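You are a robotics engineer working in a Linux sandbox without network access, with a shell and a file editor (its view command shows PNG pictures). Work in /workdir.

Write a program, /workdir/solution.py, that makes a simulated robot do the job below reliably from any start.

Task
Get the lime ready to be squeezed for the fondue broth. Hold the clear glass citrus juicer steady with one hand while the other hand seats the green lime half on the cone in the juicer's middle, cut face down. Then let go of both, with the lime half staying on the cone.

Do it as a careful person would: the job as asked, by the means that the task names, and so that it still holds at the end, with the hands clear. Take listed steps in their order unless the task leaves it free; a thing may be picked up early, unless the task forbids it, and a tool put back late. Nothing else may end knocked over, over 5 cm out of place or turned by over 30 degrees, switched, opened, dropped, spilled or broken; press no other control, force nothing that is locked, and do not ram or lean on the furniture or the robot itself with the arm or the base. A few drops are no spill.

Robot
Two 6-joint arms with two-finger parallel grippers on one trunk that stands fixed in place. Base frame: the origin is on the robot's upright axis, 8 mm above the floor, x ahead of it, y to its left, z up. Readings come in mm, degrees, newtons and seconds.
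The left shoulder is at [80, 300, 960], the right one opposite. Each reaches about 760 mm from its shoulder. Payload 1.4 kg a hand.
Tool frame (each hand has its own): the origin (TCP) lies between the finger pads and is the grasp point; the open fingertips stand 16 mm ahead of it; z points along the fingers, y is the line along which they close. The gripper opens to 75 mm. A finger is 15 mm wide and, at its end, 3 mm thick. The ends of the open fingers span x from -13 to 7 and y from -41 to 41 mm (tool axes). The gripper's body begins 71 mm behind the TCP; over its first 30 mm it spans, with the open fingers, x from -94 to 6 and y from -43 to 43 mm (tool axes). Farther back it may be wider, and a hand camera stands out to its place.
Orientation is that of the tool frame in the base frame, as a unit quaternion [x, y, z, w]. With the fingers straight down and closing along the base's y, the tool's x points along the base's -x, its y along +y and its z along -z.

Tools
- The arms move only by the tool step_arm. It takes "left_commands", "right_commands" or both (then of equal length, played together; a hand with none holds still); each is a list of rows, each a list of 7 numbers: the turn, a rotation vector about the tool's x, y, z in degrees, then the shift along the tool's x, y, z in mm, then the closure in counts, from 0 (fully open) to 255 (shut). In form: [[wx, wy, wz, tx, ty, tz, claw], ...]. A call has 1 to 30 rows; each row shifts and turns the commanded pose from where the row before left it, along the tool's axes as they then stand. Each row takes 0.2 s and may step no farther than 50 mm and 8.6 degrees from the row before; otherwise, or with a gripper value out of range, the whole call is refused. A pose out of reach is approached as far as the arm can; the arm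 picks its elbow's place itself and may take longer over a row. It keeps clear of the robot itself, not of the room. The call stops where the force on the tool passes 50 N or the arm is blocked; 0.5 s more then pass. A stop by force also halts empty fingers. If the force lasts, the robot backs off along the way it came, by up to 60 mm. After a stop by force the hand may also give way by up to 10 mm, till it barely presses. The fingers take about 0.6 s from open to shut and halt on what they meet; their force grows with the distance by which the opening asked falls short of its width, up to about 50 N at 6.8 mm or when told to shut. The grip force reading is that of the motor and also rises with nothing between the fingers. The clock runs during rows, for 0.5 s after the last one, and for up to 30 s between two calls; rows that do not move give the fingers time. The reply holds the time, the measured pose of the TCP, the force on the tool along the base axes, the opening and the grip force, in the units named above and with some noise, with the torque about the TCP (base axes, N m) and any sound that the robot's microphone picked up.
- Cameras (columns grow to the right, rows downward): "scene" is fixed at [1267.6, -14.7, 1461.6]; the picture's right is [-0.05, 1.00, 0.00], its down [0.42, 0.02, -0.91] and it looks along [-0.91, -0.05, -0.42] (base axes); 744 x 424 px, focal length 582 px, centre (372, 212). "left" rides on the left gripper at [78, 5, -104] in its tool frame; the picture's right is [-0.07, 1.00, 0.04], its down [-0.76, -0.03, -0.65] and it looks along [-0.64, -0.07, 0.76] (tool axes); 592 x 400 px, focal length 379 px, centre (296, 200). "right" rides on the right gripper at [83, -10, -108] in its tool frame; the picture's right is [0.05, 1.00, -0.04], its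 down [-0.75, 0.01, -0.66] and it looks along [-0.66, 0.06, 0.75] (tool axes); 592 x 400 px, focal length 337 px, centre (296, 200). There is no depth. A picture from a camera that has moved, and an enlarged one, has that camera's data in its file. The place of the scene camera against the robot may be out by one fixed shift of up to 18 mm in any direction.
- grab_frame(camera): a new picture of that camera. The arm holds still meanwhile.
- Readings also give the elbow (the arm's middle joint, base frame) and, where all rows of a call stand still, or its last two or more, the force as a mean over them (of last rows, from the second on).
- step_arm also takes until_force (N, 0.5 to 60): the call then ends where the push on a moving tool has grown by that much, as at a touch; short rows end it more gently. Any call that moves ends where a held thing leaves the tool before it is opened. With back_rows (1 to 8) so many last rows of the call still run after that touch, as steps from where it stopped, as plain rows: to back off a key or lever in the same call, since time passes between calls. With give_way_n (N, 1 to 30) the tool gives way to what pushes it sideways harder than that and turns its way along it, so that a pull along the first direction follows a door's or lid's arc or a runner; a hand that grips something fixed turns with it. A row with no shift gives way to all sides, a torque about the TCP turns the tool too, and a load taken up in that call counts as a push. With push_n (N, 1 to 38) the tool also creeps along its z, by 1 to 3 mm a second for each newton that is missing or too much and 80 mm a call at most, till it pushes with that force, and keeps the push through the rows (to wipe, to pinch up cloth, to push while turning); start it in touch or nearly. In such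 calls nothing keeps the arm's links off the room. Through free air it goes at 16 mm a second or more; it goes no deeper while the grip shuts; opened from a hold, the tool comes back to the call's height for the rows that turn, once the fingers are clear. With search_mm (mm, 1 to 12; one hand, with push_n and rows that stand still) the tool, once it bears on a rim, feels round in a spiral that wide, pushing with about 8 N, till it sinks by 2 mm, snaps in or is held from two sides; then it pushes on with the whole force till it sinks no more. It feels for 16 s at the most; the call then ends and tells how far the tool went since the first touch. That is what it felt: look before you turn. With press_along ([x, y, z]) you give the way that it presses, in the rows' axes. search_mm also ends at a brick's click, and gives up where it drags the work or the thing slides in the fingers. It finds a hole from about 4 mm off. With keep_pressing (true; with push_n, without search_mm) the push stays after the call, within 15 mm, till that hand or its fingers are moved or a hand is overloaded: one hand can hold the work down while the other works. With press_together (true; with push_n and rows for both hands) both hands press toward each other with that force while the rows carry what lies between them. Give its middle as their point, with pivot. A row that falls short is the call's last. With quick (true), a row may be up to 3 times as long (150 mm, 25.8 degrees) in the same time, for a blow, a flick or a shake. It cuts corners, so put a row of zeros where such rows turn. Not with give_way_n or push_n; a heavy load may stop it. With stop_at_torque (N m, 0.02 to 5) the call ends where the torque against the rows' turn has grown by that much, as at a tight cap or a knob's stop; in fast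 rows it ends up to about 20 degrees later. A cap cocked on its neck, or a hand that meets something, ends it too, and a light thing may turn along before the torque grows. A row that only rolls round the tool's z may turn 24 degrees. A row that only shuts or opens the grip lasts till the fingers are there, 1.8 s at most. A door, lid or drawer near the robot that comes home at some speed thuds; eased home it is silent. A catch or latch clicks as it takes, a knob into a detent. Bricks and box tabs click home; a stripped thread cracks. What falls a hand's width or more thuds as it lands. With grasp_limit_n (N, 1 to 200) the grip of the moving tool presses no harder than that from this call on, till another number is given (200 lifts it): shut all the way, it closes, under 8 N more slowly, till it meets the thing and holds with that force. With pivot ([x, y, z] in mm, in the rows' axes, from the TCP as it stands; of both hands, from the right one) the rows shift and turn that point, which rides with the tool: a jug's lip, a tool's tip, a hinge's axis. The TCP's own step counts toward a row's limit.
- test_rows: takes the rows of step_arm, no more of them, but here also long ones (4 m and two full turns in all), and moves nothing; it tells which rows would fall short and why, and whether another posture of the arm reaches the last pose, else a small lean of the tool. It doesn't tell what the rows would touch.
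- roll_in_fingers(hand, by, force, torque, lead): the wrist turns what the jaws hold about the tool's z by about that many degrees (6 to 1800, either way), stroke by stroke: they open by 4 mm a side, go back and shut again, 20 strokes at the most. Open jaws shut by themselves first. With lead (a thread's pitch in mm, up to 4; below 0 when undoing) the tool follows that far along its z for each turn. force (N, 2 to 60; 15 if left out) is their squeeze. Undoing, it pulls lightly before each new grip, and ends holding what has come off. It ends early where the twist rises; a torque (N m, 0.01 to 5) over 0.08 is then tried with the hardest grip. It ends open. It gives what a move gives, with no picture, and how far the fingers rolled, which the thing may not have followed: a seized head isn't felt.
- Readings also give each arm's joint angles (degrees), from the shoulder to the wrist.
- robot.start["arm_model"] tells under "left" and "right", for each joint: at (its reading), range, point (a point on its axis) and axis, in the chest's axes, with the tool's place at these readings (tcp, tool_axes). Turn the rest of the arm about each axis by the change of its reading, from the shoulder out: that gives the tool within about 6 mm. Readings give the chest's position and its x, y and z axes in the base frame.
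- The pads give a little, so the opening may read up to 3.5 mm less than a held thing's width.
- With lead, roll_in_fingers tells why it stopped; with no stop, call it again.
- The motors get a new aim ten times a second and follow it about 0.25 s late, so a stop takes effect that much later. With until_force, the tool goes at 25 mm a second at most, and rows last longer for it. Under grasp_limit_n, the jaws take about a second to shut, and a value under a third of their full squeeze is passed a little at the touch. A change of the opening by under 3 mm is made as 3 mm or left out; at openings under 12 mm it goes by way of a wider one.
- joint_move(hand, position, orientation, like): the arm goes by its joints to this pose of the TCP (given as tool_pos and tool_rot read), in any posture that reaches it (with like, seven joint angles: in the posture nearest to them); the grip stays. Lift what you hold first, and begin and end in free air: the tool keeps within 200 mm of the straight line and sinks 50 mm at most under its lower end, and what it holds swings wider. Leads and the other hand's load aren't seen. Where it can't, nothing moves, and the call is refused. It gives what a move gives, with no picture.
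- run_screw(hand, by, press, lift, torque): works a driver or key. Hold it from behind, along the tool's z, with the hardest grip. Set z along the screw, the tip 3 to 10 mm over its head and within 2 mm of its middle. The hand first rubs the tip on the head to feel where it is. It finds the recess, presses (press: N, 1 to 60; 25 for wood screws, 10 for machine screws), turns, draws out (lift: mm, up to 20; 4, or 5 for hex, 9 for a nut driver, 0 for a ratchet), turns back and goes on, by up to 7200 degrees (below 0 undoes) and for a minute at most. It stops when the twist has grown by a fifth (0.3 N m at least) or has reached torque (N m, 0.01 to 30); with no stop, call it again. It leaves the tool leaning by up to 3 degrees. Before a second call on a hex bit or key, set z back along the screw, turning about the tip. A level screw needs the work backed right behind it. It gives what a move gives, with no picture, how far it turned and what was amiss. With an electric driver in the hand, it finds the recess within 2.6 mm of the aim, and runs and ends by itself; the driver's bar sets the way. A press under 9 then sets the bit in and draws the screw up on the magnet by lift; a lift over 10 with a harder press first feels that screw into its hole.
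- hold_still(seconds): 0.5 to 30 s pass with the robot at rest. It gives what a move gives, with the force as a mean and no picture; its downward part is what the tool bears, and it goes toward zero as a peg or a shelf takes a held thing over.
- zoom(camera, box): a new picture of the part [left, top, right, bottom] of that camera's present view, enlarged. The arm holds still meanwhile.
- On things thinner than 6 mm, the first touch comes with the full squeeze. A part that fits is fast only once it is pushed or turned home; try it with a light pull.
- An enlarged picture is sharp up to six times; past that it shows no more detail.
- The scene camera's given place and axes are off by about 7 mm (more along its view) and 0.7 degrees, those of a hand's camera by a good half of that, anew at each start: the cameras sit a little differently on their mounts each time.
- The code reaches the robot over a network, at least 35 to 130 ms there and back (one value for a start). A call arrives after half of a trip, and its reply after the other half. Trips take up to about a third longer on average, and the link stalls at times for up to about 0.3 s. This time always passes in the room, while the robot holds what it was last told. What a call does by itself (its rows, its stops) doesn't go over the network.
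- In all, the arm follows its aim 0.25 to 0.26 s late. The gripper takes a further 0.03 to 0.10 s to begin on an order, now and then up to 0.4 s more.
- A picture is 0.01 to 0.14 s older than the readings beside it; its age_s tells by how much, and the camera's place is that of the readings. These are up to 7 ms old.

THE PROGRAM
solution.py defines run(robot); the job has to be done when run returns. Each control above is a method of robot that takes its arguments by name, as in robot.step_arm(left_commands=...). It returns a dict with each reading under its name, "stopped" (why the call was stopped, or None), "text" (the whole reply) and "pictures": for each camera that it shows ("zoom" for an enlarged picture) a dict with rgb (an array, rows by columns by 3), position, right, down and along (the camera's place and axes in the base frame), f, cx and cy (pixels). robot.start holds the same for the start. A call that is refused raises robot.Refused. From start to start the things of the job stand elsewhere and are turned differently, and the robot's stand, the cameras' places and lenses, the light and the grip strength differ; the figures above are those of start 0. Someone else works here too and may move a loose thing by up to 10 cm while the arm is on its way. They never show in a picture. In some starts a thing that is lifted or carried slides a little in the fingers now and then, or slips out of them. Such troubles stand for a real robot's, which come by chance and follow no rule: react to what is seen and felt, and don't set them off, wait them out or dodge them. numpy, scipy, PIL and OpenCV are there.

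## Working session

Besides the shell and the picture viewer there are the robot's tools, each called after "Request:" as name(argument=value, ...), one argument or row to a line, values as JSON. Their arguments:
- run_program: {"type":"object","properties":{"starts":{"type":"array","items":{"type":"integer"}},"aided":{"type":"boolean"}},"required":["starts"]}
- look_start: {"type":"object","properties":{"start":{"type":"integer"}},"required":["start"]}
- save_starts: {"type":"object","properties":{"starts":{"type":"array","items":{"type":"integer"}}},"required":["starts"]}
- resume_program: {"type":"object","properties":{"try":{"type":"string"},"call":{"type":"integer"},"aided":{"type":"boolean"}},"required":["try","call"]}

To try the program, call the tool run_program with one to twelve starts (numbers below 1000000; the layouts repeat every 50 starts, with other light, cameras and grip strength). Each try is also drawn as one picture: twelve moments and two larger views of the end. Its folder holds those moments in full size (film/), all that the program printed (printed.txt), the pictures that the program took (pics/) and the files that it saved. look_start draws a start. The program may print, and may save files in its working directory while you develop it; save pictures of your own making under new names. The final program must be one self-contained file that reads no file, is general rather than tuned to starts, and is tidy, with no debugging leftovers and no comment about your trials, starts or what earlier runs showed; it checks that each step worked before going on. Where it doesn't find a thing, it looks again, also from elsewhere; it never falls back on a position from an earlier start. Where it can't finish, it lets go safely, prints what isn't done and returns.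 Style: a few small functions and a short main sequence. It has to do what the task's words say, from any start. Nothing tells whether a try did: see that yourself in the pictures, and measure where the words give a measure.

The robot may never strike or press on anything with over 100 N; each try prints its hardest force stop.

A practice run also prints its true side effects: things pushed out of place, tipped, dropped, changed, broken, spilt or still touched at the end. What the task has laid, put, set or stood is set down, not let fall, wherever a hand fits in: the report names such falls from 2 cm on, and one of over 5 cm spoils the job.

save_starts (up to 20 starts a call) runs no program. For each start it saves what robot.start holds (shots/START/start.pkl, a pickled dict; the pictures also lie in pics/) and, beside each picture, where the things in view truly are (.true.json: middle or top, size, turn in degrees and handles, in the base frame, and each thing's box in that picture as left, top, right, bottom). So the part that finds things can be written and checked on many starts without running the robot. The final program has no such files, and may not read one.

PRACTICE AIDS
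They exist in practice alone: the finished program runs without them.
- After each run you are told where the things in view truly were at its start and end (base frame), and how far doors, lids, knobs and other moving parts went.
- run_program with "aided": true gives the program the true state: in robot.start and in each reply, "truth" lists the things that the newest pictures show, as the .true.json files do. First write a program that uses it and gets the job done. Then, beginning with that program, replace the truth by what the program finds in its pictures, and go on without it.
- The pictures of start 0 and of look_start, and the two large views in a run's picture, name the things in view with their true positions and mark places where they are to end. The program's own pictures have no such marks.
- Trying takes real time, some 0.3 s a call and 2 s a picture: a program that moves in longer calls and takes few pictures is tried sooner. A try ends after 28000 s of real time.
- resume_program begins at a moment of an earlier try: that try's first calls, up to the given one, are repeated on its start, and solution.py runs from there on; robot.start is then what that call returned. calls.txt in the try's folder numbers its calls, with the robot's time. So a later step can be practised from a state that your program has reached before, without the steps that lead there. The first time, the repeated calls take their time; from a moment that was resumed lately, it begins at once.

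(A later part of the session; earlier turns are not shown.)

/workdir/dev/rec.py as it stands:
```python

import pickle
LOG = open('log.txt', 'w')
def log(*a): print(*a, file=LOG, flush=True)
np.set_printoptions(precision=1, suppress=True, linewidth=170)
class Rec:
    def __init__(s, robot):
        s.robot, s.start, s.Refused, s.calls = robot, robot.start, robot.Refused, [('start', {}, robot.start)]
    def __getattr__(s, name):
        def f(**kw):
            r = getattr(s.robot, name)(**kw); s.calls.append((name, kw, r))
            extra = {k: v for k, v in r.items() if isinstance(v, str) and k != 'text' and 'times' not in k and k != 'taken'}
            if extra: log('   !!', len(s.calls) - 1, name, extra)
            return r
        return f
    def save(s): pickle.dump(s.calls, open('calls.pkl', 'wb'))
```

```bash
cd /workdir && cat src/d_survey.py src/e_counter.py
```

```text
# Surveying the counter


def survey_stations(arm):
    """Two arcs high over the counter's front, with the camera rolled so that it looks down."""
    out = [[-yaw, -12, 68, 76, yaw - 3, 105] for yaw in range(0, 61, 12)]
    home = [[-yaw, -3, 47, 84, yaw - 30, 105] for yaw in range(60, -1, -12)]
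    side = SIDE[arm.hand]
    return np.radians(out + home) * [side, 1, 1, 1, side, side]


def parked(arm):
    return survey_stations(arm)[0]


def raise_arm(arm):
    """Draws the hand in from the counter's edge and takes it up above everything that stands there."""
    pos = arm.pose()[0]
    near = arm.base + 240 * unit((pos - arm.base) * [1, 1, 0])
    steps = [arm.shifted(arm.q, [*(near - pos)[:2], z - pos[2]]) for z in (pos[2] + 30, 1090, 1240)]
    arm.move(steps[0])
    arm.opening = 0
    if not arm.move(*steps[1:], parked(arm)):
        raise Unfinished(f"the {arm.hand} arm was stopped on its way up")


def calibrate_camera(arm, views):
    """Corrects the camera's place on the hand by where it sees the shut fingers."""
    for view in views:
        view.pos, view.rot, view.free = arm.camera.pos, arm.camera.rot, arm.camera.free
    fingers = locate(Fingers, views[::2], np.zeros(4), np.array([13, 11, 15, 0]), 25000)
    if fingers is not None:
        arm.camera.pos = arm.camera.pos - fingers[:3]


def calibrate_joints(arm, views, joints):
    """Finds the joints' offsets that make the views agree, puts the views right and returns the points they show."""
    free = arm.unhidden(0)
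    pixels = follow_corners(views, free)
    seen, rays = np.isfinite(pixels[..., 0]), arm.camera.rays(np.nan_to_num(pixels))
    spread = np.r_[0.3, 0.3, 0.2, 3, 1.5, 2.5, [0.25] * 3, [0.1] * 3 * len(views)]

    def cameras(errors):
        """Errors in degrees: of the six joints, of the camera's mount, and the play in each view."""
        arm.offsets = SAG + np.radians(errors[:6])
        pos, rot = arm.pose(joints)
        return pos + rot @ arm.camera.pos, rot @ rotation(errors[6:9] + errors[9:].reshape(-1, 3))

    def misfit(x, corners):
        eyes, rot = cameras(x * spread)
        misses = triangulate(eyes, rays[:, corners] @ rot.transpose(0, 2, 1), seen[:, corners])[1]
        return np.r_[0.5 * np.arcsinh(1200 * misses[seen[:, corners]].ravel()), x]

    longest = np.argsort(-seen.sum(0))[:800]
    errors = spread * optimize.least_squares(misfit, 0 * spread, args=(longest,), max_nfev=25).x
    eyes, rot = cameras(errors)
    for view, eye, tool in zip(views, eyes, rot):
        view.pos, view.rot, view.free = eye, tool @ arm.camera.rot, free
    arm.camera.rot = rotation(errors[6:9]) @ arm.camera.rot
    points, misses = triangulate(eyes, rays @ rot.transpose(0, 2, 1), seen)
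    return points[np.linalg.norm(misses, axis=2).max(0) < 0.002]


def survey(arm):
    """Looks the counter over and calibrates the arm by it. Returns the views and the points that they show."""
    views, joints = [], []
    for station in survey_stations(arm):
        arm.move(station)
        views.append(arm.look())
        joints.append(arm.q)
    calibrate_camera(arm, [copy.copy(view) for view in views])
    return views, calibrate_joints(arm, views, np.array(joints))


def nearness(centres, radii, obstacles, posts=False):
    """About 1 for each sphere that just touches an obstacle (x, y, z, radius), falling off quickly with the gap."""
    x, y, z = np.ascontiguousarray(np.moveaxis(centres, -1, 0), np.float32)
    gaps = np.full_like(z, 300)
    for ox, oy, oz, radius in obstacles.tolist():
        rise = np.maximum(z - oz, 0) if posts else z - oz
        gaps = np.minimum(gaps, np.sqrt((x - ox)**2 + (y - oy)**2 + rise**2) - radius)
    return np.exp((radii - gaps) / 5).sum(-1)


class Counter:
    """What is known of the counter. Obstacles are upright posts with round tops: (x, y, z, radius)."""

    def __init__(self, robot, arms):
        self.robot, self.arms = robot, arms
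        views, points = zip(*[survey(arm) for arm in arms])
        points = np.vstack(points)
        points = points[(points[:, 0] > 280) & (points[:, 0] < 900) & (abs(points[:, 1]) < 560)]
        levels = np.arange(780.0, 1030)
        above = points[:, 2] - levels[:, None] + 4
        self.z = levels[((abs(above - 14) < 14).sum(1) - 3 * (abs(above + 14) < 14).sum(1)).argmax()]
        self.places, self.handle = {}, 0 * Handle.bearings
        self.find(Juicer, views)
        self.find(Lime, views[::-1])
        for some in views[::-1]:
            self.sight(Juicer, some)
        self.edge = locate(Edge, sum(views, [])[::2], np.r_[self.places[Juicer][:3] - [170, 0, 25], 0],
                           np.array([110, 0, 0, 0.4]))
        points = points[spatial.KDTree(points).query_ball_point(points, 30, return_length=True) >= 3]
        for thing, reach in ((Juicer, [100, 100, 120]), (Lime, [42, 42, 55])):
            points = points[np.linalg.norm((points - self.places[thing][:3]) / reach, axis=1) > 1]
        self.clutter = self.as_posts(points)

    def as_posts(self, points):
        """Only the near side of a tall thing shows, and not always its top, so it gets room to spare."""
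        points = points[np.argsort(-points[:, 2])]
        height = points[:, 2] - self.z
        around = np.median(height[spatial.KDTree(points[:, :2]).query(points[:, :2], 7)[1]], axis=1)
        points = points[(height > np.where(around > 12, 12, 45)) & (height < 260)]
        points = points[np.unique(points[:, :2] // 18, axis=0, return_index=True)[1]]
        height = points[:, 2] - self.z
        tops = self.z + np.interp(height, [4, 50, 65, 125, 145, 260], [0, 46, 80, 130, 205, 230])
        return np.column_stack([points[:, :2], tops, np.interp(height, [50, 65], [4, 22])])

    def find(self, thing, sets_of_views):
        """Searches the whole work area in each set of views, and then with the scene camera."""
        raised = 15 * (thing is Lime)
        middle, reach = np.array([580, 0, self.z + raised, self.z / COUNTER_HEIGHT]), np.array([270, 340, 10 + raised, 0.03])
        for views in [*sets_of_views, None]:
            views = views or [View(self.robot.grab_frame(camera="scene")["pictures"]["scene"])]
            place = locate(thing, views, middle, reach, 30000)
            if place is not None:
                self.places[thing] = place
                self.handle *= thing is not Juicer
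                return
        raise Unfinished(f"the {thing.name} is nowhere to be seen")

    def sight(self, thing, views):
        """Corrects a thing's place by views of it. Returns whether they show it about where it was."""
        guess = np.r_[self.places[thing][:3], self.z / COUNTER_HEIGHT]
        place = locate(thing, views, guess, np.array([40, 30, 18, 0.012]), 20000)
        if place is None:
            return False
        self.places[thing] = place
        if thing is Juicer:
            self.z = place[2]
            self.handle += agreement(Handle, views, grid(*place, Handle.bearings), 1)
        return True

    def scene_view(self):
        """An enlarged picture of the juicer by the scene camera."""
        scene, point = View(self.robot.start["pictures"]["scene"]), self.places[Juicer][:3]
        size = np.array(scene.grey.shape[::-1])
        half = size * min(0.22 * scene.f / np.linalg.norm(point - scene.pos), 0.5)
        middle = np.clip(scene.project(point + 20 * UP), half, size - half)
        box = np.r_[middle - half, middle + half].round().tolist()
        return View(self.robot.zoom(camera="scene", box=box)["pictures"]["zoom"])

    def witnesses(self, arm):
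        """Those of the waiting arm's camera and the scene camera that show the juicer, each with its error."""
        place = self.places[Juicer]
        near = locate(HiddenJuicer, [arm.look()], place, np.array([14, 14, 8, 0]), 6000)
        far = locate(HiddenJuicer, [self.scene_view()], place, np.array([60, 60, 0, 0]), 6000)
        if near is not None:
            place[:2] = (place + near)[:2] / 2
        sightings = (arm.look, near), (self.scene_view, far)
        return [(look, (seen - place)[:3]) for look, seen in sightings if seen is not None]

    def follow_juicer(self, witnesses):
        """Corrects the juicer's place by how far the witnesses have seen it shift."""
        views = [look() for look, _ in witnesses]
        for view, (_, error) in zip(views, witnesses):
            view.pos -= error
        place = locate(HiddenJuicer, views, self.places[Juicer], np.array([24, 24, 0, 0]))
        if place is not None:
            self.places[Juicer] = place

    def depth(self, points):
        """How far the points lie behind the counter's front edge."""
        return (points[..., :2] - self.edge[:2]) @ unit([1, -self.edge[3]])

    def handle_side(self):
        return turn(2, Handle.bearings[self.handle.argmax()])[:, 0]

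    def posts(self, *things):
        posts = [self.clutter]
        if Juicer in things:
            rim = np.column_stack([circle(24) * 68 + 27 * UP, [8] * 24])
            shape = np.vstack([rim, [0, 0, 36, 18], [*(76 * self.handle_side() + 20 * UP), 18]])
            posts.append(self.places[Juicer] * [1, 1, 1, 0] + self.places[Juicer][3] * shape)
        if Lime in things:
            posts.append([*(self.places[Lime][:3] + 7 * UP), 27])
        return np.vstack(posts)

    def crowding(self, arm, q, things, opening=None, touching=False):
        """How near the arm at q comes to the counter, the clutter, the things and the other arm."""
        centres, radii = arm.spheres(q, opening)
        floor = self.z + np.clip(self.depth(centres) + 8, -30, 0)
        low = np.exp((floor + radii - centres[..., 2]) / 3)[..., 5 * touching:].sum(-1)
        return (low + nearness(centres, radii, self.posts(*things), posts=True)
                + nearness(centres, radii, arm.other.obstacle()))

    def pose_costs(self, arm, pos, rot, things, shifts=(), **how):
        """How crowded it is at the poses, on the way down to them and where they are shifted to."""
        cost = self.crowding(arm, arm.joints(pos + approach(rot), rot), things, **how)
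        for shift in (0, *shifts):
            q = arm.joints(pos + shift, rot)
            cost = cost + np.where(reachable(q), self.crowding(arm, q, things, **how), np.inf)
        return cost

    def best_pose(self, arm, pos, rot, cost, things, **how):
        """The joints and cost of the cheapest of the poses."""
        q = arm.joints(pos, rot)
        few = np.argsort(np.where(reachable(q), cost, np.inf))[:2500]
        cost = cost[few] + self.pose_costs(arm, pos[few], rot[few], things, **how)
        return q[few[cost.argmin()]], cost.min()

    def travel(self, arm, goal):
        """Goes to the goal by the shortest way that keeps clear, drawing in or rising where it must."""
        things = [Juicer] if Lime in (arm.holding, arm.other.holding) else [Juicer, Lime]

        def detours(q):
            pos = arm.pose(q)[0]
            inward = arm.base + 240 * turn(2, arm.heading(pos))[:, 0] - pos
            return np.array([arm.shifted(q, [*(share * inward[:2]), min(rise, max(1280 - pos[2], 0))])
                             for share in (0, 0.25, 0.6, 1) for rise in (0, 35, 110, 260)])

        def leg(start, end):
            path = np.linspace(*np.broadcast_arrays(start, end), 22)
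            length = np.linalg.norm(np.diff(arm.pose(path)[0], axis=0), axis=-1).sum(0)
            return length / 1000 + 0.5 * self.crowding(arm, path[1:], things).sum(0) * np.minimum(length / 100, 2)

        out, back = detours(arm.aim), detours(goal)
        cost = leg(arm.aim, out)[:, None] + leg(out[:, None], back) + leg(back, goal)
        i, j = np.unravel_index(cost.argmin(), cost.shape)
        return arm.move(out[i], back[j], goal, step=15 if arm.holding else 30)

    def viewpoint(self, arm, thing, dip):
        """Joints from which the camera sees all of the thing from close by, looking down by about dip degrees."""
        count, place = 40000, self.places[thing]
        rot = tool_turns(arm, place, RANDOM.uniform([-50, 0, -115], [50, 90, 115], (count, 3)))
        pixels = RANDOM.uniform(0, 1, (count, 2)) * arm.camera.centre * [2, 1.3]
        sight, distance = np.einsum("nij,nj->ni", rot, arm.camera.rays(pixels)), RANDOM.uniform(190, 450, count)
        pos = place[:3] + 18 * UP - sight * distance[:, None] - rot @ arm.camera.pos
        hull = place[:3] + np.vstack([circle(8) * thing.width / 2 + z * UP for z in (0, 38)])
        hidden = 1 - sample(arm.unhidden(0), arm.camera.project((hull - pos[:, None]) @ rot).reshape(200, -1, 2))
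        wanted = turn(2, arm.heading(place)) @ turn(1, np.radians(dip))[:, 0]
        cost = distance / 250 + 2 * ((sight - wanted)**2).sum(1) + 3 * hidden.reshape(count, -1).mean(1)
        cost += 0.1 * abs(arm.joints(pos, rot) - arm.q).sum(1)
        cost += np.exp((self.z + 60 - pos[:, 2]) / 10)
        between = place[:3] + 18 * UP - sight[:, None] * np.arange(70, 200, 40)[:, None]
        cost += np.minimum(nearness(between, 10, arm.other.obstacle()), 3)
        return self.best_pose(arm, pos, rot, cost / 4, [Juicer, Lime])[0]

    def looks(self, arm, stations):
        views = []
        for station in stations:
            self.travel(arm, station)
            views.append(arm.look())
        return views

    def inspect(self, arm, thing):
        """Places a thing exactly, by a steep and a flat look from close by; seeks it anew if it has gone."""
        arm.opening = 0
        for _ in range(3):
            if self.sight(thing, self.looks(arm, (self.viewpoint(arm, thing, dip) for dip in (65, 22)))):
                return self.places[thing]
            self.find(thing, [self.looks(arm, survey_stations(arm)[[4, 6, 8, 11]])])
        raise Unfinished(f"the {thing.name} can't be made out from close by")
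```

```bash
cd /workdir && cat src/f_poses.py src/g_steps.py
```

```text
# Choosing poses


def tool_turns(arm, point, angles):
    """Tool axes for rows of (swing off the arm's heading to the point, tilt from straight down, roll) in degrees."""
    swing, tilt, roll = np.radians(angles).T
    return turn(2, arm.heading(point) + swing) @ turn(1, np.pi - tilt) @ turn(2, roll)


def all_turns(arm, point, rolls=range(-110, 111, 5)):
    """Every way to turn the tool at the point, and a small cost for bending the wrist."""
    angles = grid(np.arange(-70, 71, 10), np.arange(0, 89, 2), rolls)
    return tool_turns(arm, point, angles), ((angles - [0, 38, 0])**2 / np.square([110, 80, 220])).sum(1)


def flat_turns(arm, point):
    """Every way to lay the back of the shut fingers on the point, and its cost."""
    rot, cost = all_turns(arm, point, [-110, -100, -90, -80, -70, 70, 80, 90, 100, 110])
    return rot, cost / 2 + (tilt_of(rot) - 1.2)**2 + abs(rot[:, 2, 0])


def tilt_of(rot):
    return np.arccos(np.clip(-rot[..., 2, 2], -1, 1))


def approach(rot):
    """From a working pose to where the hand waits before it."""
    return 28 * UP - 28 * rot[..., 2]


def pinch_offset(rot):
    """From the middle of the lime's cut face to the TCP that pinches it as low down as it can."""
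    return UP * (abs(rot[..., 2, :]) @ [[4], [26], [16]]) - rot[..., 2] * [4, 4, 0]


def pick_pose(counter, arm, place, tilt):
    """The pose that pinches the lime level, with the tool tilted about as it will be over the cone."""
    rot, cost = all_turns(arm, place, [0])
    cost += 2 * (tilt_of(rot) - tilt)**2
    return counter.best_pose(arm, place[:3] + pinch_offset(rot), rot, cost, [Juicer], opening=70, touching=True)


def slide_pose(counter, arm, shift):
    """The pose that lays the back of the shut fingers on top of the lime, with room to slide it by the shift."""
    place = counter.places[Lime]
    rot, cost = flat_turns(arm, place)
    pos = np.broadcast_to(place[:3] + place[3] * Lime.radii * UP, rot.shape[:2])
    shifts = np.linspace(0, shift, 5)[1:]
    return counter.best_pose(arm, pos, rot, cost, [Juicer], shifts=shifts, opening=0, touching=True)


def put_pose(counter, arm, point, face, axis):
    """The pose that has the lime's cut face level on the point, or at full stretch just short of it.

    The middle of that face and the lime's axis are given in tool axes.
    """
    rot, cost = all_turns(arm, point)
    cost += np.interp(rot[:, 2] @ axis, [0.88, 1], [3, 0], left=np.inf)
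    pos, short = point + 10 * UP - rot @ (face + 10 * axis), turn(2, arm.heading(point)) @ [-3, 0, 7]
    poses = [counter.best_pose(arm, pos + n * short, rot, cost + n, [], opening=65, touching=True) for n in range(3)]
    return min(poses, key=lambda pose: pose[1])


def rim_pose(counter, arm, seat):
    """The pose that pinches the juicer's flared wall most squarely, clear of its handle and the other arm's 'seat'."""
    place = counter.places[Juicer]
    rot, cost = all_turns(arm, place)
    skews = np.radians([-7, 0, 7, 173, 180, 187])
    outward = unit((rot[:, :, 1] * [1, 1, 0] + 1e-9) @ turn(2, skews))
    flare = np.arcsin(-rot[:, 2, 1]) * np.sign(np.cos(skews))[:, None]
    cost = cost + 50 * np.sin(skews)[:, None]**2 + 30 * (flare - Juicer.flare)**2
    by_handle = outward @ counter.handle_side()
    cost += np.interp(by_handle, [0.7, 0.85, 0.96, 1], [0, 1.5, 1.5, 1])
    radius = Juicer.rim_radius + np.interp(by_handle, [0.9, 0.97], [0, 9])
    pos = place[:3] + place[3] * (radius[..., None] * outward + 21 * UP)
    pos += UP * (abs(rot[:, 2]) @ [[4], [6], [16]]) - rot[:, :, 2] * [4, 4, 0]
    pos, rot, cost = pos[cost < 5], rot[np.nonzero(cost < 5)[1]], cost[cost < 5]
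    cost += nearness(*arm.spheres(arm.joints(pos, rot), 14), arm.other.obstacle(seat, 66))
    return counter.best_pose(arm, pos, rot, cost, [], opening=RIM_OPENING - 10, touching=True)


def press_pose(counter, arm, seat):
    """The pose that lays the back of the shut fingers on the near side of the juicer's rim."""
    place = counter.places[Juicer]
    rot, cost = flat_turns(arm, place)
    outward = unit(rot[:, :, 2] * [-1, -1, 0] + 1e-9)
    pos = place[:3] + place[3] * (Juicer.rim_radius * outward + Juicer.rim_height * UP) + 4 * UP
    cost += np.interp(outward @ counter.handle_side(), [0.8, 0.95], [0, 1])
    cost += nearness(*arm.spheres(arm.joints(pos, rot), 0), arm.other.obstacle(seat, 66))
    return counter.best_pose(arm, pos, rot, cost, [], opening=0, touching=True)


def hold_pose(counter, arm, seat):
    """A pinch on the rim or, where none will do, a press on it: the joints, the opening to come with and the cost."""
    (pinch, pinching), (press, pressing) = rim_pose(counter, arm, seat), press_pose(counter, arm, seat)
    return min((pinch, RIM_OPENING, pinching), (press, 0, pressing + 2 * AWKWARD), key=lambda hold: hold[2])


def waiting_pose(counter, arm, seat, hold):
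    """Where the lime waits near the cone, out of the way of the other arm as it comes down to its joints 'hold'."""
    shifts = grid(np.arange(-80, 1, 20), SIDE[arm.hand] * np.arange(0, 121, 20), [46, 90])
    stations = np.array([arm.shifted(seat, shift) for shift in shifts])
    coming = np.vstack([arm.other.obstacle(arm.other.shifted(hold, rise * UP), 100) for rise in (0, 45, 90)])
    cost = counter.crowding(arm, stations, [Juicer]) + nearness(*arm.spheres(stations), coming)
    return stations[(cost + np.linalg.norm(shifts, axis=1) / 300).argmin()]


def seat_point(counter):
    place = counter.places[Juicer]
    return place[:3] + place[3] * Juicer.seat_height * UP


def usual_seat_pose(counter, arm):
    point = seat_point(counter)
    rot = turn(1, np.radians(180 - np.interp(np.linalg.norm(point - arm.base), [580, 680], [42, 52])))
    return put_pose(counter, arm, point, -pinch_offset(rot) @ rot, UP @ rot)


def seating_cost(counter, arm):
    seat, seating = usual_seat_pose(counter, arm)
    picking = pick_pose(counter, arm, counter.places[Lime], tilt_of(arm.pose(seat)[1]))[1]
    across = (counter.places[Lime] - counter.places[Juicer])[1] * SIDE[arm.hand] < 0
    return seating + hold_pose(counter, arm.other, seat)[2] + min(picking, 1) + 0.5 * across


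def best_slide(counter, seater, tilt):
    """The cheapest way to slide the lime straight to where the seater can pick it up: its cost, arm and shift."""
    lime = counter.places[Lime][:3]
    shifts = grid(np.arange(-210, 51, 20), np.arange(-210, 211, 20), 0)
    shifts = shifts[np.linalg.norm(shifts, axis=1) > 25]
    spots, ways = lime + shifts, lime + np.linspace(14 * unit(shifts), shifts, 8, axis=1)
    cost = nearness(ways, 32, counter.posts(Juicer), posts=True) + np.linalg.norm(shifts, axis=1) / 250
    cost += np.exp((45 - counter.depth(spots)) / 5)
    cost += np.maximum(np.linalg.norm(spots - seater.base, axis=1) - 610, 0) / 50
    few = np.argsort(cost)[:60]
    cost = cost[few] + [min(pick_pose(counter, seater, spot, tilt)[1], 3 * AWKWARD) for spot in spots[few]]
    slides = [(cost[i] + slide_pose(counter, arm, shifts[few[i]])[1], arm, shifts[few[i]])
              for i in np.argsort(cost)[:10] for arm in counter.arms]
    return min(slides, key=lambda slide: slide[0])


# The steps


def height_over(arm, q):
    return arm.pose()[0][2] - arm.pose(q)[0][2]


def let_go(arm):
    away = 45 * UP if arm.holding is Juicer else approach(arm.pose()[1])
    if arm.width > 2:
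        arm.opening = min(arm.width + 24, 75)
        arm.move(*[arm.aim] * 4)
    arm.holding = None
    arm.move(arm.shifted(arm.q, away), step=8)


def hold_juicer(counter, arm, q, opening):
    """Pinches the rim, or with shut fingers presses on it, too lightly to stir the juice. Returns whether it holds."""
    arm.opening = opening
    if not counter.travel(arm, arm.shifted(q, 45 * UP)):
        return False
    arm.holding = Juicer
    arm.settle(arm.shifted(q, 22 * UP))
    if not opening:
        return arm.move(arm.shifted(q, -16 * UP), step=3) and abs(height_over(arm, q)) < 9
    if not arm.settle(q):
        return False
    arm.shut(np.interp(abs(arm.pose()[1][2, 1]), [0.38, 0.48], [RIM_FORCE, SLANTED_RIM_FORCE]))
    if height_over(arm, q) > 4:
        arm.move(arm.shifted(arm.q, -(height_over(arm, q) + 9) * UP), step=3)
    return 2 < arm.width < 40


def reach_for_lime(counter, arm, q):
    """Takes the hand to just before its pose q at the lime. Returns whether the lime still lies there."""
    return (counter.travel(arm, arm.shifted(q, approach(arm.pose(q)[1])))
            and locate(Lime, [arm.look()], counter.places[Lime], np.array([12, 12, 6, 0])) is not None)


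def slide_lime(counter, arm, q, shift):
    """Presses lightly on top of the lime and draws it over the counter."""
    arm.opening = 0
    if reach_for_lime(counter, arm, q):
        if arm.settle(arm.shifted(q, 14 * UP)):
            way = np.linspace(0, shift, 10) - 20 * UP
            arm.move(*[arm.shifted(q, point) for point in (way[0], *way)], step=5)
            counter.places[Lime][:3] += shift
        arm.move(arm.shifted(arm.q, 45 * UP), step=8)


def grip_lime(counter, arm, q):
    """Grips the lime, notes how it sits in the hand and lifts it a little. Returns whether it has it."""
    place, arm.opening = counter.places[Lime], 75
    if not reach_for_lime(counter, arm, q):
        return False
    arm.settle(arm.shifted(q, 8 * UP))
    arm.move(arm.shifted(arm.aim, -12 * UP), step=4)
    arm.shut(LIME_FORCE)
    pos, rot = arm.pose()
    arm.holding, arm.load = Lime, (((place[:3] - pos) @ rot) * [1, 0, 1], UP @ rot)
    full = 0.83 < arm.width / (2 * place[3] * Lime.radii[0]) < 1.1
    return full and arm.move(arm.shifted(arm.q, 28 * UP), step=6) and has_lime(arm)


def has_lime(arm):
    return arm.holding is Lime and 28 < arm.width < 58


def carry_lime(counter, arm, goal):
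    return counter.travel(arm, goal) and has_lime(arm)


def lower_lime(arm, q):
    """Lowers the lime till it bears. Returns whether it got down to its place at q."""
    if not arm.settle(arm.shifted(q, 28 * UP)):
        return False
    arm.settle(arm.shifted(q, 14 * UP))
    arm.move(arm.shifted(arm.aim, -20 * UP), step=4)
    return height_over(arm, q) < 12


def set_lime_down(counter, arm, point):
    q = put_pose(counter, arm, point, *arm.load)[0]
    if counter.travel(arm, arm.shifted(q, 30 * UP)) and lower_lime(arm, q):
        counter.places[Lime][:3] = point
    let_go(arm)


def seat_lime(counter, arm, seat, most_cost):
    """Brings the lime up to the juicer, has the other hand hold that, and lowers the lime onto the cone.

    Each hand goes by its own sighting of the juicer, as each arm has its own small errors.
    """
    counter.inspect(arm.other, Juicer)
    hold, opening, holding = hold_pose(counter, arm.other, seat)
    withdraw(counter, arm.other)
    counter.inspect(arm, Juicer)
    pick, picking = pick_pose(counter, arm, counter.inspect(arm, Lime), tilt_of(arm.pose(seat)[1]))
    if holding > IMPOSSIBLE or picking > most_cost or not grip_lime(counter, arm, pick):
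        return
    witnesses = carry_lime(counter, arm, waiting_pose(counter, arm, seat, hold)) and counter.witnesses(arm)
    if witnesses and hold_juicer(counter, arm.other, hold, opening):
        counter.follow_juicer(witnesses)
        q = put_pose(counter, arm, seat_point(counter), *arm.load)[0]
        if carry_lime(counter, arm, arm.shifted(q, 42 * UP)) and lower_lime(arm, q):
            counter.places[Lime][:3] = seat_point(counter)
            let_go(arm)
    withdraw(counter, arm.other)
    release(counter, arm)
    counter.inspect(arm, Juicer)


def release(counter, arm):
    """Lets go of what the hand holds, setting the lime back down first."""
    if has_lime(arm):
        set_lime_down(counter, arm, counter.places[Lime][:3])
    elif arm.holding:
        let_go(arm)


def withdraw(counter, arm):
    release(counter, arm)
    counter.travel(arm, parked(arm))


def seated(counter):
    """Whether the lime is on the cone rather than on the counter."""
    offset = counter.places[Lime][:3] - seat_point(counter)
    if np.hypot(*offset[:2]) < 15 and abs(offset[2]) < 13:
        return True
    if np.hypot(*offset[:2]) < Juicer.rim_radius:
        raise Unfinished("it lies beside the cone, in the juicer's dish")
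    return False


def move_lime(counter):
    """Takes the lime one step on: onto the cone, or first to a handier spot. Returns whether it is on the cone."""
    costs = {arm: seating_cost(counter, arm) for arm in counter.arms}
    seater = min(costs, key=costs.get)
    if costs[seater] > IMPOSSIBLE:
        raise Unfinished("the two hands can't both reach the juicer")
    seat = usual_seat_pose(counter, seater)[0]
    tilt = tilt_of(seater.pose(seat)[1])
    picking = pick_pose(counter, seater, counter.places[Lime], tilt)[1]
    sliding, arm, shift = best_slide(counter, seater, tilt) if picking > AWKWARD else (np.inf, seater, None)
    if min(picking, sliding) > IMPOSSIBLE:
        raise Unfinished("neither hand can reach it")
    if 1.25 * sliding < picking:
        moved = np.linalg.norm(counter.places[Lime] - counter.inspect(arm, Lime))
        q, cost = slide_pose(counter, arm, shift)
        if moved < 25 and cost < sliding + AWKWARD:
            slide_lime(counter, arm, q, shift)
    else:
        arm = seater
        seat_lime(counter, arm, seat, picking + 3 * AWKWARD)
        release(counter, arm)
    counter.inspect(arm, Lime)
    withdraw(counter, arm)
    return seated(counter)


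def run(robot):
    left, right = arms = [Arm(robot, hand) for hand in SIDE]
    left.other, right.other, counter = right, left, None
    try:
        for arm in arms:
            raise_arm(arm)
        counter = Counter(robot, arms)
        if not any(move_lime(counter) for _ in range(8)):
            raise Unfinished("it couldn't be got there")
        print("The lime half sits on the cone.")
    except (Unfinished, robot.Refused) as trouble:
        print("Not done: the lime half isn't seated on the cone:", trouble)
    for arm in sorted(arms, key=has_lime) if counter else ():
        withdraw(counter, arm)
```

```bash
cd /workdir && ls runs/034_start52 && sed -n 75,200p runs/034_start52/calls.txt | cut -c1-160; cat runs/034_start52/printed.txt; cat dev/hooks.py; cat dev/build.sh
```

```text
calls.txt
film
film.png
pics
printed.txt
solution.py
75 65.7 s step_arm
76 65.8 s grab_frame
77 86.5 s step_arm
78 87.4 s step_arm
79 87.5 s grab_frame
80 91.7 s step_arm
81 92.5 s step_arm
82 92.6 s grab_frame
83 98.6 s step_arm
84 102.3 s step_arm
85 103.1 s step_arm
86 103.2 s grab_frame
87 107.3 s step_arm
88 108.2 s step_arm
89 108.3 s grab_frame
90 112.5 s step_arm
91 113.3 s step_arm
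92 113.5 s grab_frame
93 115.9 s step_arm
94 116.8 s step_arm
95 116.9 s grab_frame
96 122.1 s step_arm
97 122.9 s step_arm
98 123.0 s grab_frame
99 128.2 s step_arm
100 129.2 s step_arm
101 129.3 s grab_frame
102 132.5 s step_arm
103 133.4 s step_arm
104 133.7 s grab_frame
105 138.1 s step_arm
106 138.9 s step_arm
107 139.0 s grab_frame
108 141.1 s step_arm
109 142.0 s step_arm
110 142.1 s grab_frame
111 143.8 s step_arm
112 144.6 s step_arm
113 144.7 s grab_frame
114 146.9 s step_arm
115 147.7 s step_arm
116 147.8 s grab_frame
117 153.7 s step_arm
118 154.6 s step_arm
119 154.7 s grab_frame
120 158.2 s step_arm
121 159.0 s step_arm
122 159.2 s grab_frame
123 164.7 s step_arm
124 174.0 s step_arm
125 174.8 s step_arm
126 174.9 s grab_frame
127 177.9 s step_arm
128 178.7 s step_arm
129 178.8 s grab_frame
130 185.5 s step_arm
131 189.8 s step_arm
132 190.8 s step_arm
133 190.9 s grab_frame
134 196.2 s step_arm
135 197.0 s step_arm
136 197.2 s grab_frame
137 201.9 s step_arm
138 202.7 s step_arm
139 202.8 s grab_frame
140 206.8 s step_arm
141 207.6 s step_arm
142 207.7 s grab_frame
143 210.6 s step_arm
144 211.5 s step_arm
145 211.6 s grab_frame
146 214.3 s step_arm
147 215.7 s step_arm
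148 217.1 s step_arm
149 221.3 s step_arm
150 223.9 s step_arm
151 228.0 s step_arm
152 229.4 s step_arm
153 231.6 s step_arm
154 236.1 s step_arm
155 236.9 s step_arm
156 237.0 s grab_frame
157 240.6 s step_arm
158 241.4 s step_arm
159 241.5 s grab_frame
160 246.2 s step_arm
161 247.1 s step_arm
162 247.2 s grab_frame
163 251.0 s step_arm
164 251.8 s step_arm
165 251.9 s grab_frame
166 256.7 s step_arm
167 257.5 s step_arm
168 257.6 s grab_frame
169 259.8 s step_arm
170 260.7 s step_arm
171 260.8 s grab_frame
172 262.6 s step_arm
173 263.6 s step_arm
174 263.7 s grab_frame
175 265.9 s step_arm
176 266.7 s step_arm
177 266.9 s grab_frame
178 273.1 s step_arm
179 274.0 s step_arm
180 274.1 s grab_frame
181 278.1 s step_arm
182 278.9 s step_arm
183 279.0 s grab_frame
184 284.2 s step_arm
185 293.3 s step_arm
186 294.1 s step_arm
187 294.2 s grab_frame
188 297.8 s step_arm
189 298.6 s step_arm
190 298.8 s grab_frame
191 305.3 s step_arm
192 310.8 s step_arm
193 311.6 s step_arm
194 311.7 s grab_frame
195 315.6 s step_arm
196 316.4 s step_arm
197 316.5 s grab_frame
198 321.1 s step_arm
199 321.9 s step_arm
200 322.0 s grab_frame
Not done: the lime half isn't seated on the cone: it couldn't be got there

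import time,traceback
TR={};ROB=[]
def truth():
    for c in ROB[0].calls[-3:]:
        for t in c[2].get('truth',[]): TR[t['name']]=t
    return TR
def tplace(thing):
    T=truth()
    try:
        if thing in(Juicer,HiddenJuicer): J=T['glass citrus juicer'];return np.array([*T['juicer cone']['top'][:2],J['foot_top_z'][0],J['size'][1]/157])
        L=T['lime half'];return np.array([*L['centre'][:2],L['centre'][2]-L['size'][2]/2,(L['size'][0]+L['size'][1])/105.2])
    except KeyError: return np.zeros(4)
def st():
    T=truth();return f"L-J {tplace(Lime)[:3]-tplace(Juicer)[:3]} tiltL {T.get('lime half',{}).get('tilt')} J {tplace(Juicer)[:3]} {T.get('glass citrus juicer',{}).get('tilt')}"
def hook(owner,name,after):
    get=(lambda:owner[name]) if isinstance(owner,dict) else (lambda:getattr(owner,name));f=get()
    def g(*a,**k):
        r=f(*a,**k);m=after(r,*a,**k)
        if m: log(len(ROB[0].calls)-1,name,m)
        return r
    owner.__setitem__(name,g) if isinstance(owner,dict) else setattr(owner,name,g)
def ang(arm,q):
    R=arm.pose(q)[1];return 'tilt %.0f slope %.0f q4 %.0f q5 %.0f'%(*np.degrees([np.arccos(-R[2,2]),np.arcsin(R[2,1]),q[4],q[5]]),)
G=globals()
hook(G,'locate',lambda r,thing,views,guess,reach,*a:f'{thing.__name__} {len(views)} reach {reach[0]} '+('None' if r is None else f"{'%.2f'%agreement(thing,views,r[None],thing.rough)[0]} {r*[1,1,1,100]}"+('' if thing in(Fingers,Edge) else f' err {(r-tplace(thing))*[1,1,1,100]}')))
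hook(G,'survey',lambda r,arm:f'{arm.hand} {np.degrees(arm.offsets)} {len(r[1])}')
for n in('pick_pose','put_pose','rim_pose','press_pose'): hook(G,n,lambda r,c,arm,*a,**k:not any(f.name=='best_slide' for f in traceback.extract_stack()) and f'{arm.hand} cost {r[1]:.2f} {ang(arm,r[0])}')
hook(G,'best_slide',lambda r,c,*a:f'{r[1].hand} cost {r[0]:.2f} {c.places[Lime][:2]} by {r[2][:2]}')
hook(G,'slide_lime',lambda r,c,arm,q,shift:f'{arm.hand} {ang(arm,q)} by {shift[:2]} err {(tplace(Lime)-c.places[Lime])[:3]} {st()}')
hook(G,'seating_cost',lambda r,c,arm:f'{arm.hand} {r:.2f}')
hook(Counter,'sight',lambda r,c,thing,v:r and thing is Juicer and TR and 'handle err %.0f'%((np.degrees(Handle.bearings[c.handle.argmax()])-TR.get('glass citrus juicer',{}).get('yaw',0)+90)%360-180))
hook(G,'let_go',lambda r,arm,*a:f'{arm.hand} {st()}')
hook(Counter,'__init__',lambda r,c,*a:f'z {c.z} true {tplace(Juicer)[2]} posts {len(c.clutter)} tall {(c.clutter[:,3]>10).sum()}')
hook(Arm,'settle',lambda r,arm,q,*a:f'{arm.hand} err {arm.pose()[0]-arm.pose(q)[0]} {st()}')
hook(Arm,'shut',lambda r,arm,*a,**k:f'{arm.hand} w {arm.width} tcp-L {arm.pose()[0]-tplace(Lime)[:3]} {st()}')
hook(Arm,'look',lambda r,arm:truth() and None)
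def snap(p,r=150):
    if len(ROB)<2: ROB.append(ROB[0].start['pictures'].get('scene') or ROB[0].grab_frame(camera='scene')['pictures']['scene'])
    c=ROB[1];d=np.array(p)-c['position'];z=d@c['along'];u=c['cx']+c['f']*(d@c['right'])/z;v=c['cy']+c['f']*(d@c['down'])/z
    a=min(372,r*c['f']/z);b=a*424/744;u=np.clip(u,a,744-a);v=np.clip(v,b,424-b)
    return ROB[0].zoom(camera='scene',box=[round(float(x),1) for x in (u-a,v-b,u+a,v+b)])
_let_go=let_go
def let_go(arm,*a):
    snap(arm.pose()[0]+15*UP);log(len(ROB[0].calls)-1,'before open',arm.hand,'w',arm.width,ROB[0].calls[-2][2].get(arm.hand+'_grip_force'),'aim-pose',arm.pose(arm.aim)[0]-arm.pose()[0],st());_let_go(arm,*a)
hook(Arm,'shut',lambda r,arm,*a:snap(arm.pose()[0]+15*UP) and None)
_run=run
def run(robot):
    ROB.append(Rec(robot));truth()
    try: _run(ROB[0])
    except Exception: log(traceback.format_exc());print('CRASH')
    finally: ROB[0].save()
LOC=[]
hook(G,'locate',lambda r,thing,views,guess,reach,*a:thing in(Juicer,Lime,HiddenJuicer) and LOC.append((len(ROB[0].calls)-1,thing.__name__,[v.__dict__ for v in views],np.array(guess),reach,copy.copy(r),tplace(thing),dict(TR))))
hook(Counter,'__init__',lambda r,c,*a:pickle.dump(({k:(list(v.values()) if k=='places' else v) for k,v in c.__dict__.items() if k not in('robot','arms')},[{**{k:v for k,v in a.__dict__.items() if k not in('robot','other')},'camera':{**a.camera.__dict__,'rgb':0,'grey':0}} for a in c.arms]),open('counter.pkl','wb')))
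hook(Rec,'save',lambda r,*a:pickle.dump(LOC,open('loc.pkl','wb')))

hook(G,'hold_juicer',lambda r,c,arm,q,o:(o or snap(arm.pose()[0])) and f'{arm.hand} {r} open {o} {ang(arm,q)} over {height_over(arm,q):.0f} w {arm.width} {st()}')
#!/bin/sh
# usage: dev/build.sh [final | extra files before hooks]
cd /workdir
if [ "$1" = final ]; then cat src/[a-z]_*.py > solution.py; else cat src/[a-z]_*.py dev/rec.py "$@" dev/hooks.py > solution.py; fi
python3 -m py_compile solution.py
```

```bash
cd /workdir && dev/build.sh && cat dev/sum.py && cat dev/rec.py
```

```text
"""short digest of runs: sum.py 018 [starts]"""
import sys,glob,re
for d in sorted(glob.glob(f'/workdir/runs/{sys.argv[1]}_*')):
    if sys.argv[2:] and d.split('start')[1] not in sys.argv[2:]: continue
    o=[];pose=''
    for l in open(d+'/log.txt'):
        w=l.split();f=lambda k:','.join('%.0f'%float(x) for x in re.search(k+r' \[(.*?)\]',l)[1].split()[:3])
        if len(w)<2: continue
        if w[0]=='!!' or 'Error' in l: o.append(l.strip()[:70])
        elif w[1]=='locate' and (w[2] not in('Fingers','Edge') or 'None' in l):
            if w[2][0]!='H' and 'None' not in l and max(abs(int(x)) for x in f('err').split(','))<(7 if w[3]=='2' else 13): continue
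            o.append(f'{w[2][0]}{w[3]}'+(f'@{w[0]} None' if 'None' in l else f'({w[6][1:]}) {f("err")}'))
        elif w[1].endswith('_pose'): pose=f'{w[2][0]} c{w[4]} t{w[6]} s{w[8]}';pp=pose if w[1]=='put_pose' else pp
        elif w[1]=='shut' and float(w[4])>30: o.append(f'\n  SHUT@{w[0]} {pose} w{w[4]} '+(f'tcp-L {f("tcp-L")} at {f("L-J")}' if max(abs(int(x)) for x in f('tcp-L').split(','))<60 else f'Jt{w[-1]}'))
        elif w[1]=='hold_juicer': o.append(f'\n  HOLD@{w[0]} {w[2][0]} {w[3]} o{w[5]} t{w[7]} s{w[9]} up{w[15]} w{w[17]} wait {f("L-J")} Jt{w[-1]}')
        elif w[1]=='best_slide': o.append('plan '+' '.join(w[2:]))
        elif w[1]=='slide_lime': o.append('\n  SLIDE@'+w[0]+' '+' '.join(w[2:w.index('L-J')]))
        elif w[1]=='sight' and abs(int(w[-1]))>20: o.append('handle '+w[-1])
        elif w[1]=='settle':
            if max(abs(int(x)) for x in f('err').split(','))>3: o.append(f'settle@{w[0]} {f("err")}')
            if max(abs(int(x)) for x in f('L-J').split(',')[:2])<40: o.append('over '+f('L-J')+' t'+w[w.index('tiltL')+1])
        elif w[1]=='before': o.append(f'OPEN@{w[0]} '+(pp+' '+f('L-J') if float(w[5])>38 else 'w'+w[5]+' F'+w[6])+f' Jt{w[-1]}')
    print('==',d.split('/')[-1],'; '.join(o).replace('-0','0'))

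import pickle
LOG = open('log.txt', 'w')
def log(*a): print(*a, file=LOG, flush=True)
np.set_printoptions(precision=1, suppress=True, linewidth=170)
class Rec:
    def __init__(s, robot):
        s.robot, s.start, s.Refused, s.calls = robot, robot.start, robot.Refused, [('start', {}, robot.start)]
    def __getattr__(s, name):
        def f(**kw):
            r = getattr(s.robot, name)(**kw); s.calls.append((name, kw, r))
            extra = {k: v for k, v in r.items() if isinstance(v, str) and k != 'text' and 'times' not in k and k != 'taken'}
            if extra: log('   !!', len(s.calls) - 1, name, extra)
            return r
        return f
    def save(s): pickle.dump(s.calls, open('calls.pkl', 'wb'))
```

Request:
run_program(
  starts=[52],
  aided=true,
)

```text
start 52: the program ran to its end; ended at 329 s after 198 calls; force stops 0; side effects: none; picture: runs/035_start52/film.png
truly, at the start (base frame, mm): glass citrus juicer middle [524.0, 75.0, 975.0], turned 96.0 degrees; lime half middle [465.0, -125.0, 965.0], turned -97.0 degrees; juicer cone top [534.0, 76.0, 977.0], turned -125.0 degrees; chilli sauce bottle middle [514.0, 286.0, 1045.0], turned 32.0 degrees; lid middle [514.0, 286.0, 1136.0], turned 32.0 degrees; four zone key middle [463.0, 478.0, 953.0], slid to -0.0 (shut 0.0, open 2.0); wooden spoon middle [502.0, -395.0, 956.0], turned -9.0 degrees; fondue pot middle [509.0, -634.0, 1003.0], turned -73.0 degrees; lid middle [504.0, -277.0, 1048.0], turned -154.0 degrees; turmeric jar middle [504.0, -277.0, 1001.0], turned -154.0 degrees; soy sauce bottle middle [657.0, 233.0, 1043.0], turned -43.0 degrees; lid middle [657.0, 233.0, 1133.0], turned -43.0 degrees; top utensil unit drawer middle [608.0, 90.0, 819.0],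 slid to 0.0 (shut 0.0, open 503.0)
truly, at the end (base frame, mm): glass citrus juicer middle [526.0, 74.0, 975.0], turned 94.0 degrees; lime half middle [537.0, 74.0, 994.0], turned -105.0 degrees; juicer cone top [536.0, 75.0, 977.0], turned -127.0 degrees; lid middle [514.0, 286.0, 1136.0], turned 32.0 degrees; lid middle [504.0, -277.0, 1048.0], turned -154.0 degrees; chilli sauce bottle middle [514.0, 286.0, 1045.0], turned 32.0 degrees; turmeric jar middle [504.0, -277.0, 1001.0], turned -154.0 degrees; lid middle [657.0, 233.0, 1133.0], turned -43.0 degrees; wooden spoon middle [502.0, -395.0, 956.0], turned -9.0 degrees; soy sauce bottle middle [657.0, 233.0, 1043.0], turned -43.0 degrees; lemongrass stalk middle [643.0, -266.0, 953.0], turned -4.0 degrees; lemongrass stalk middle [654.0, -182.0, 953.0], turned -30.0 degrees; small garnish bowl middle [706.0, -343.0, 967.0], turned -93.0 degrees
truly, parts that move: four zone key slides from 0 (shut) to 2 (open) mm: -0 at the start, -0 to -0 on the way, -0 at the end; top utensil unit drawer slides from 0 (shut) to 503 (open) mm: 0 at the start, 0 to 0 on the way, 0 at the end; three zone key slides from 0 (shut) to 2 (open) mm: -0 at the start, -0 to -0 on the way, -0 at the end; spring onion leaf turns from -70 (shut) to 70 (open) degrees: 0 at the start, 0 to 0 on the way, 0 at the end; spring onion leaf turns from -70 (shut) to 70 (open) degrees: -0 at the start, -0 to -0 on the way, -0 at the end; spring onion leaf turns from -70 (shut) to 70 (open) degrees: -0 at the start, -0 to -0 on the way, -0 at the end; spring onion leaf turns from -70 (shut) to 70 (open) degrees: 0 at the start, 0 to 0 on the way, 0 at the end; spring onion leaf turns from -70 (shut) to 70 (open) degrees: -0 at the start, -0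 to -0 on the way, -0 at the end
The lime half sits on the cone.
```

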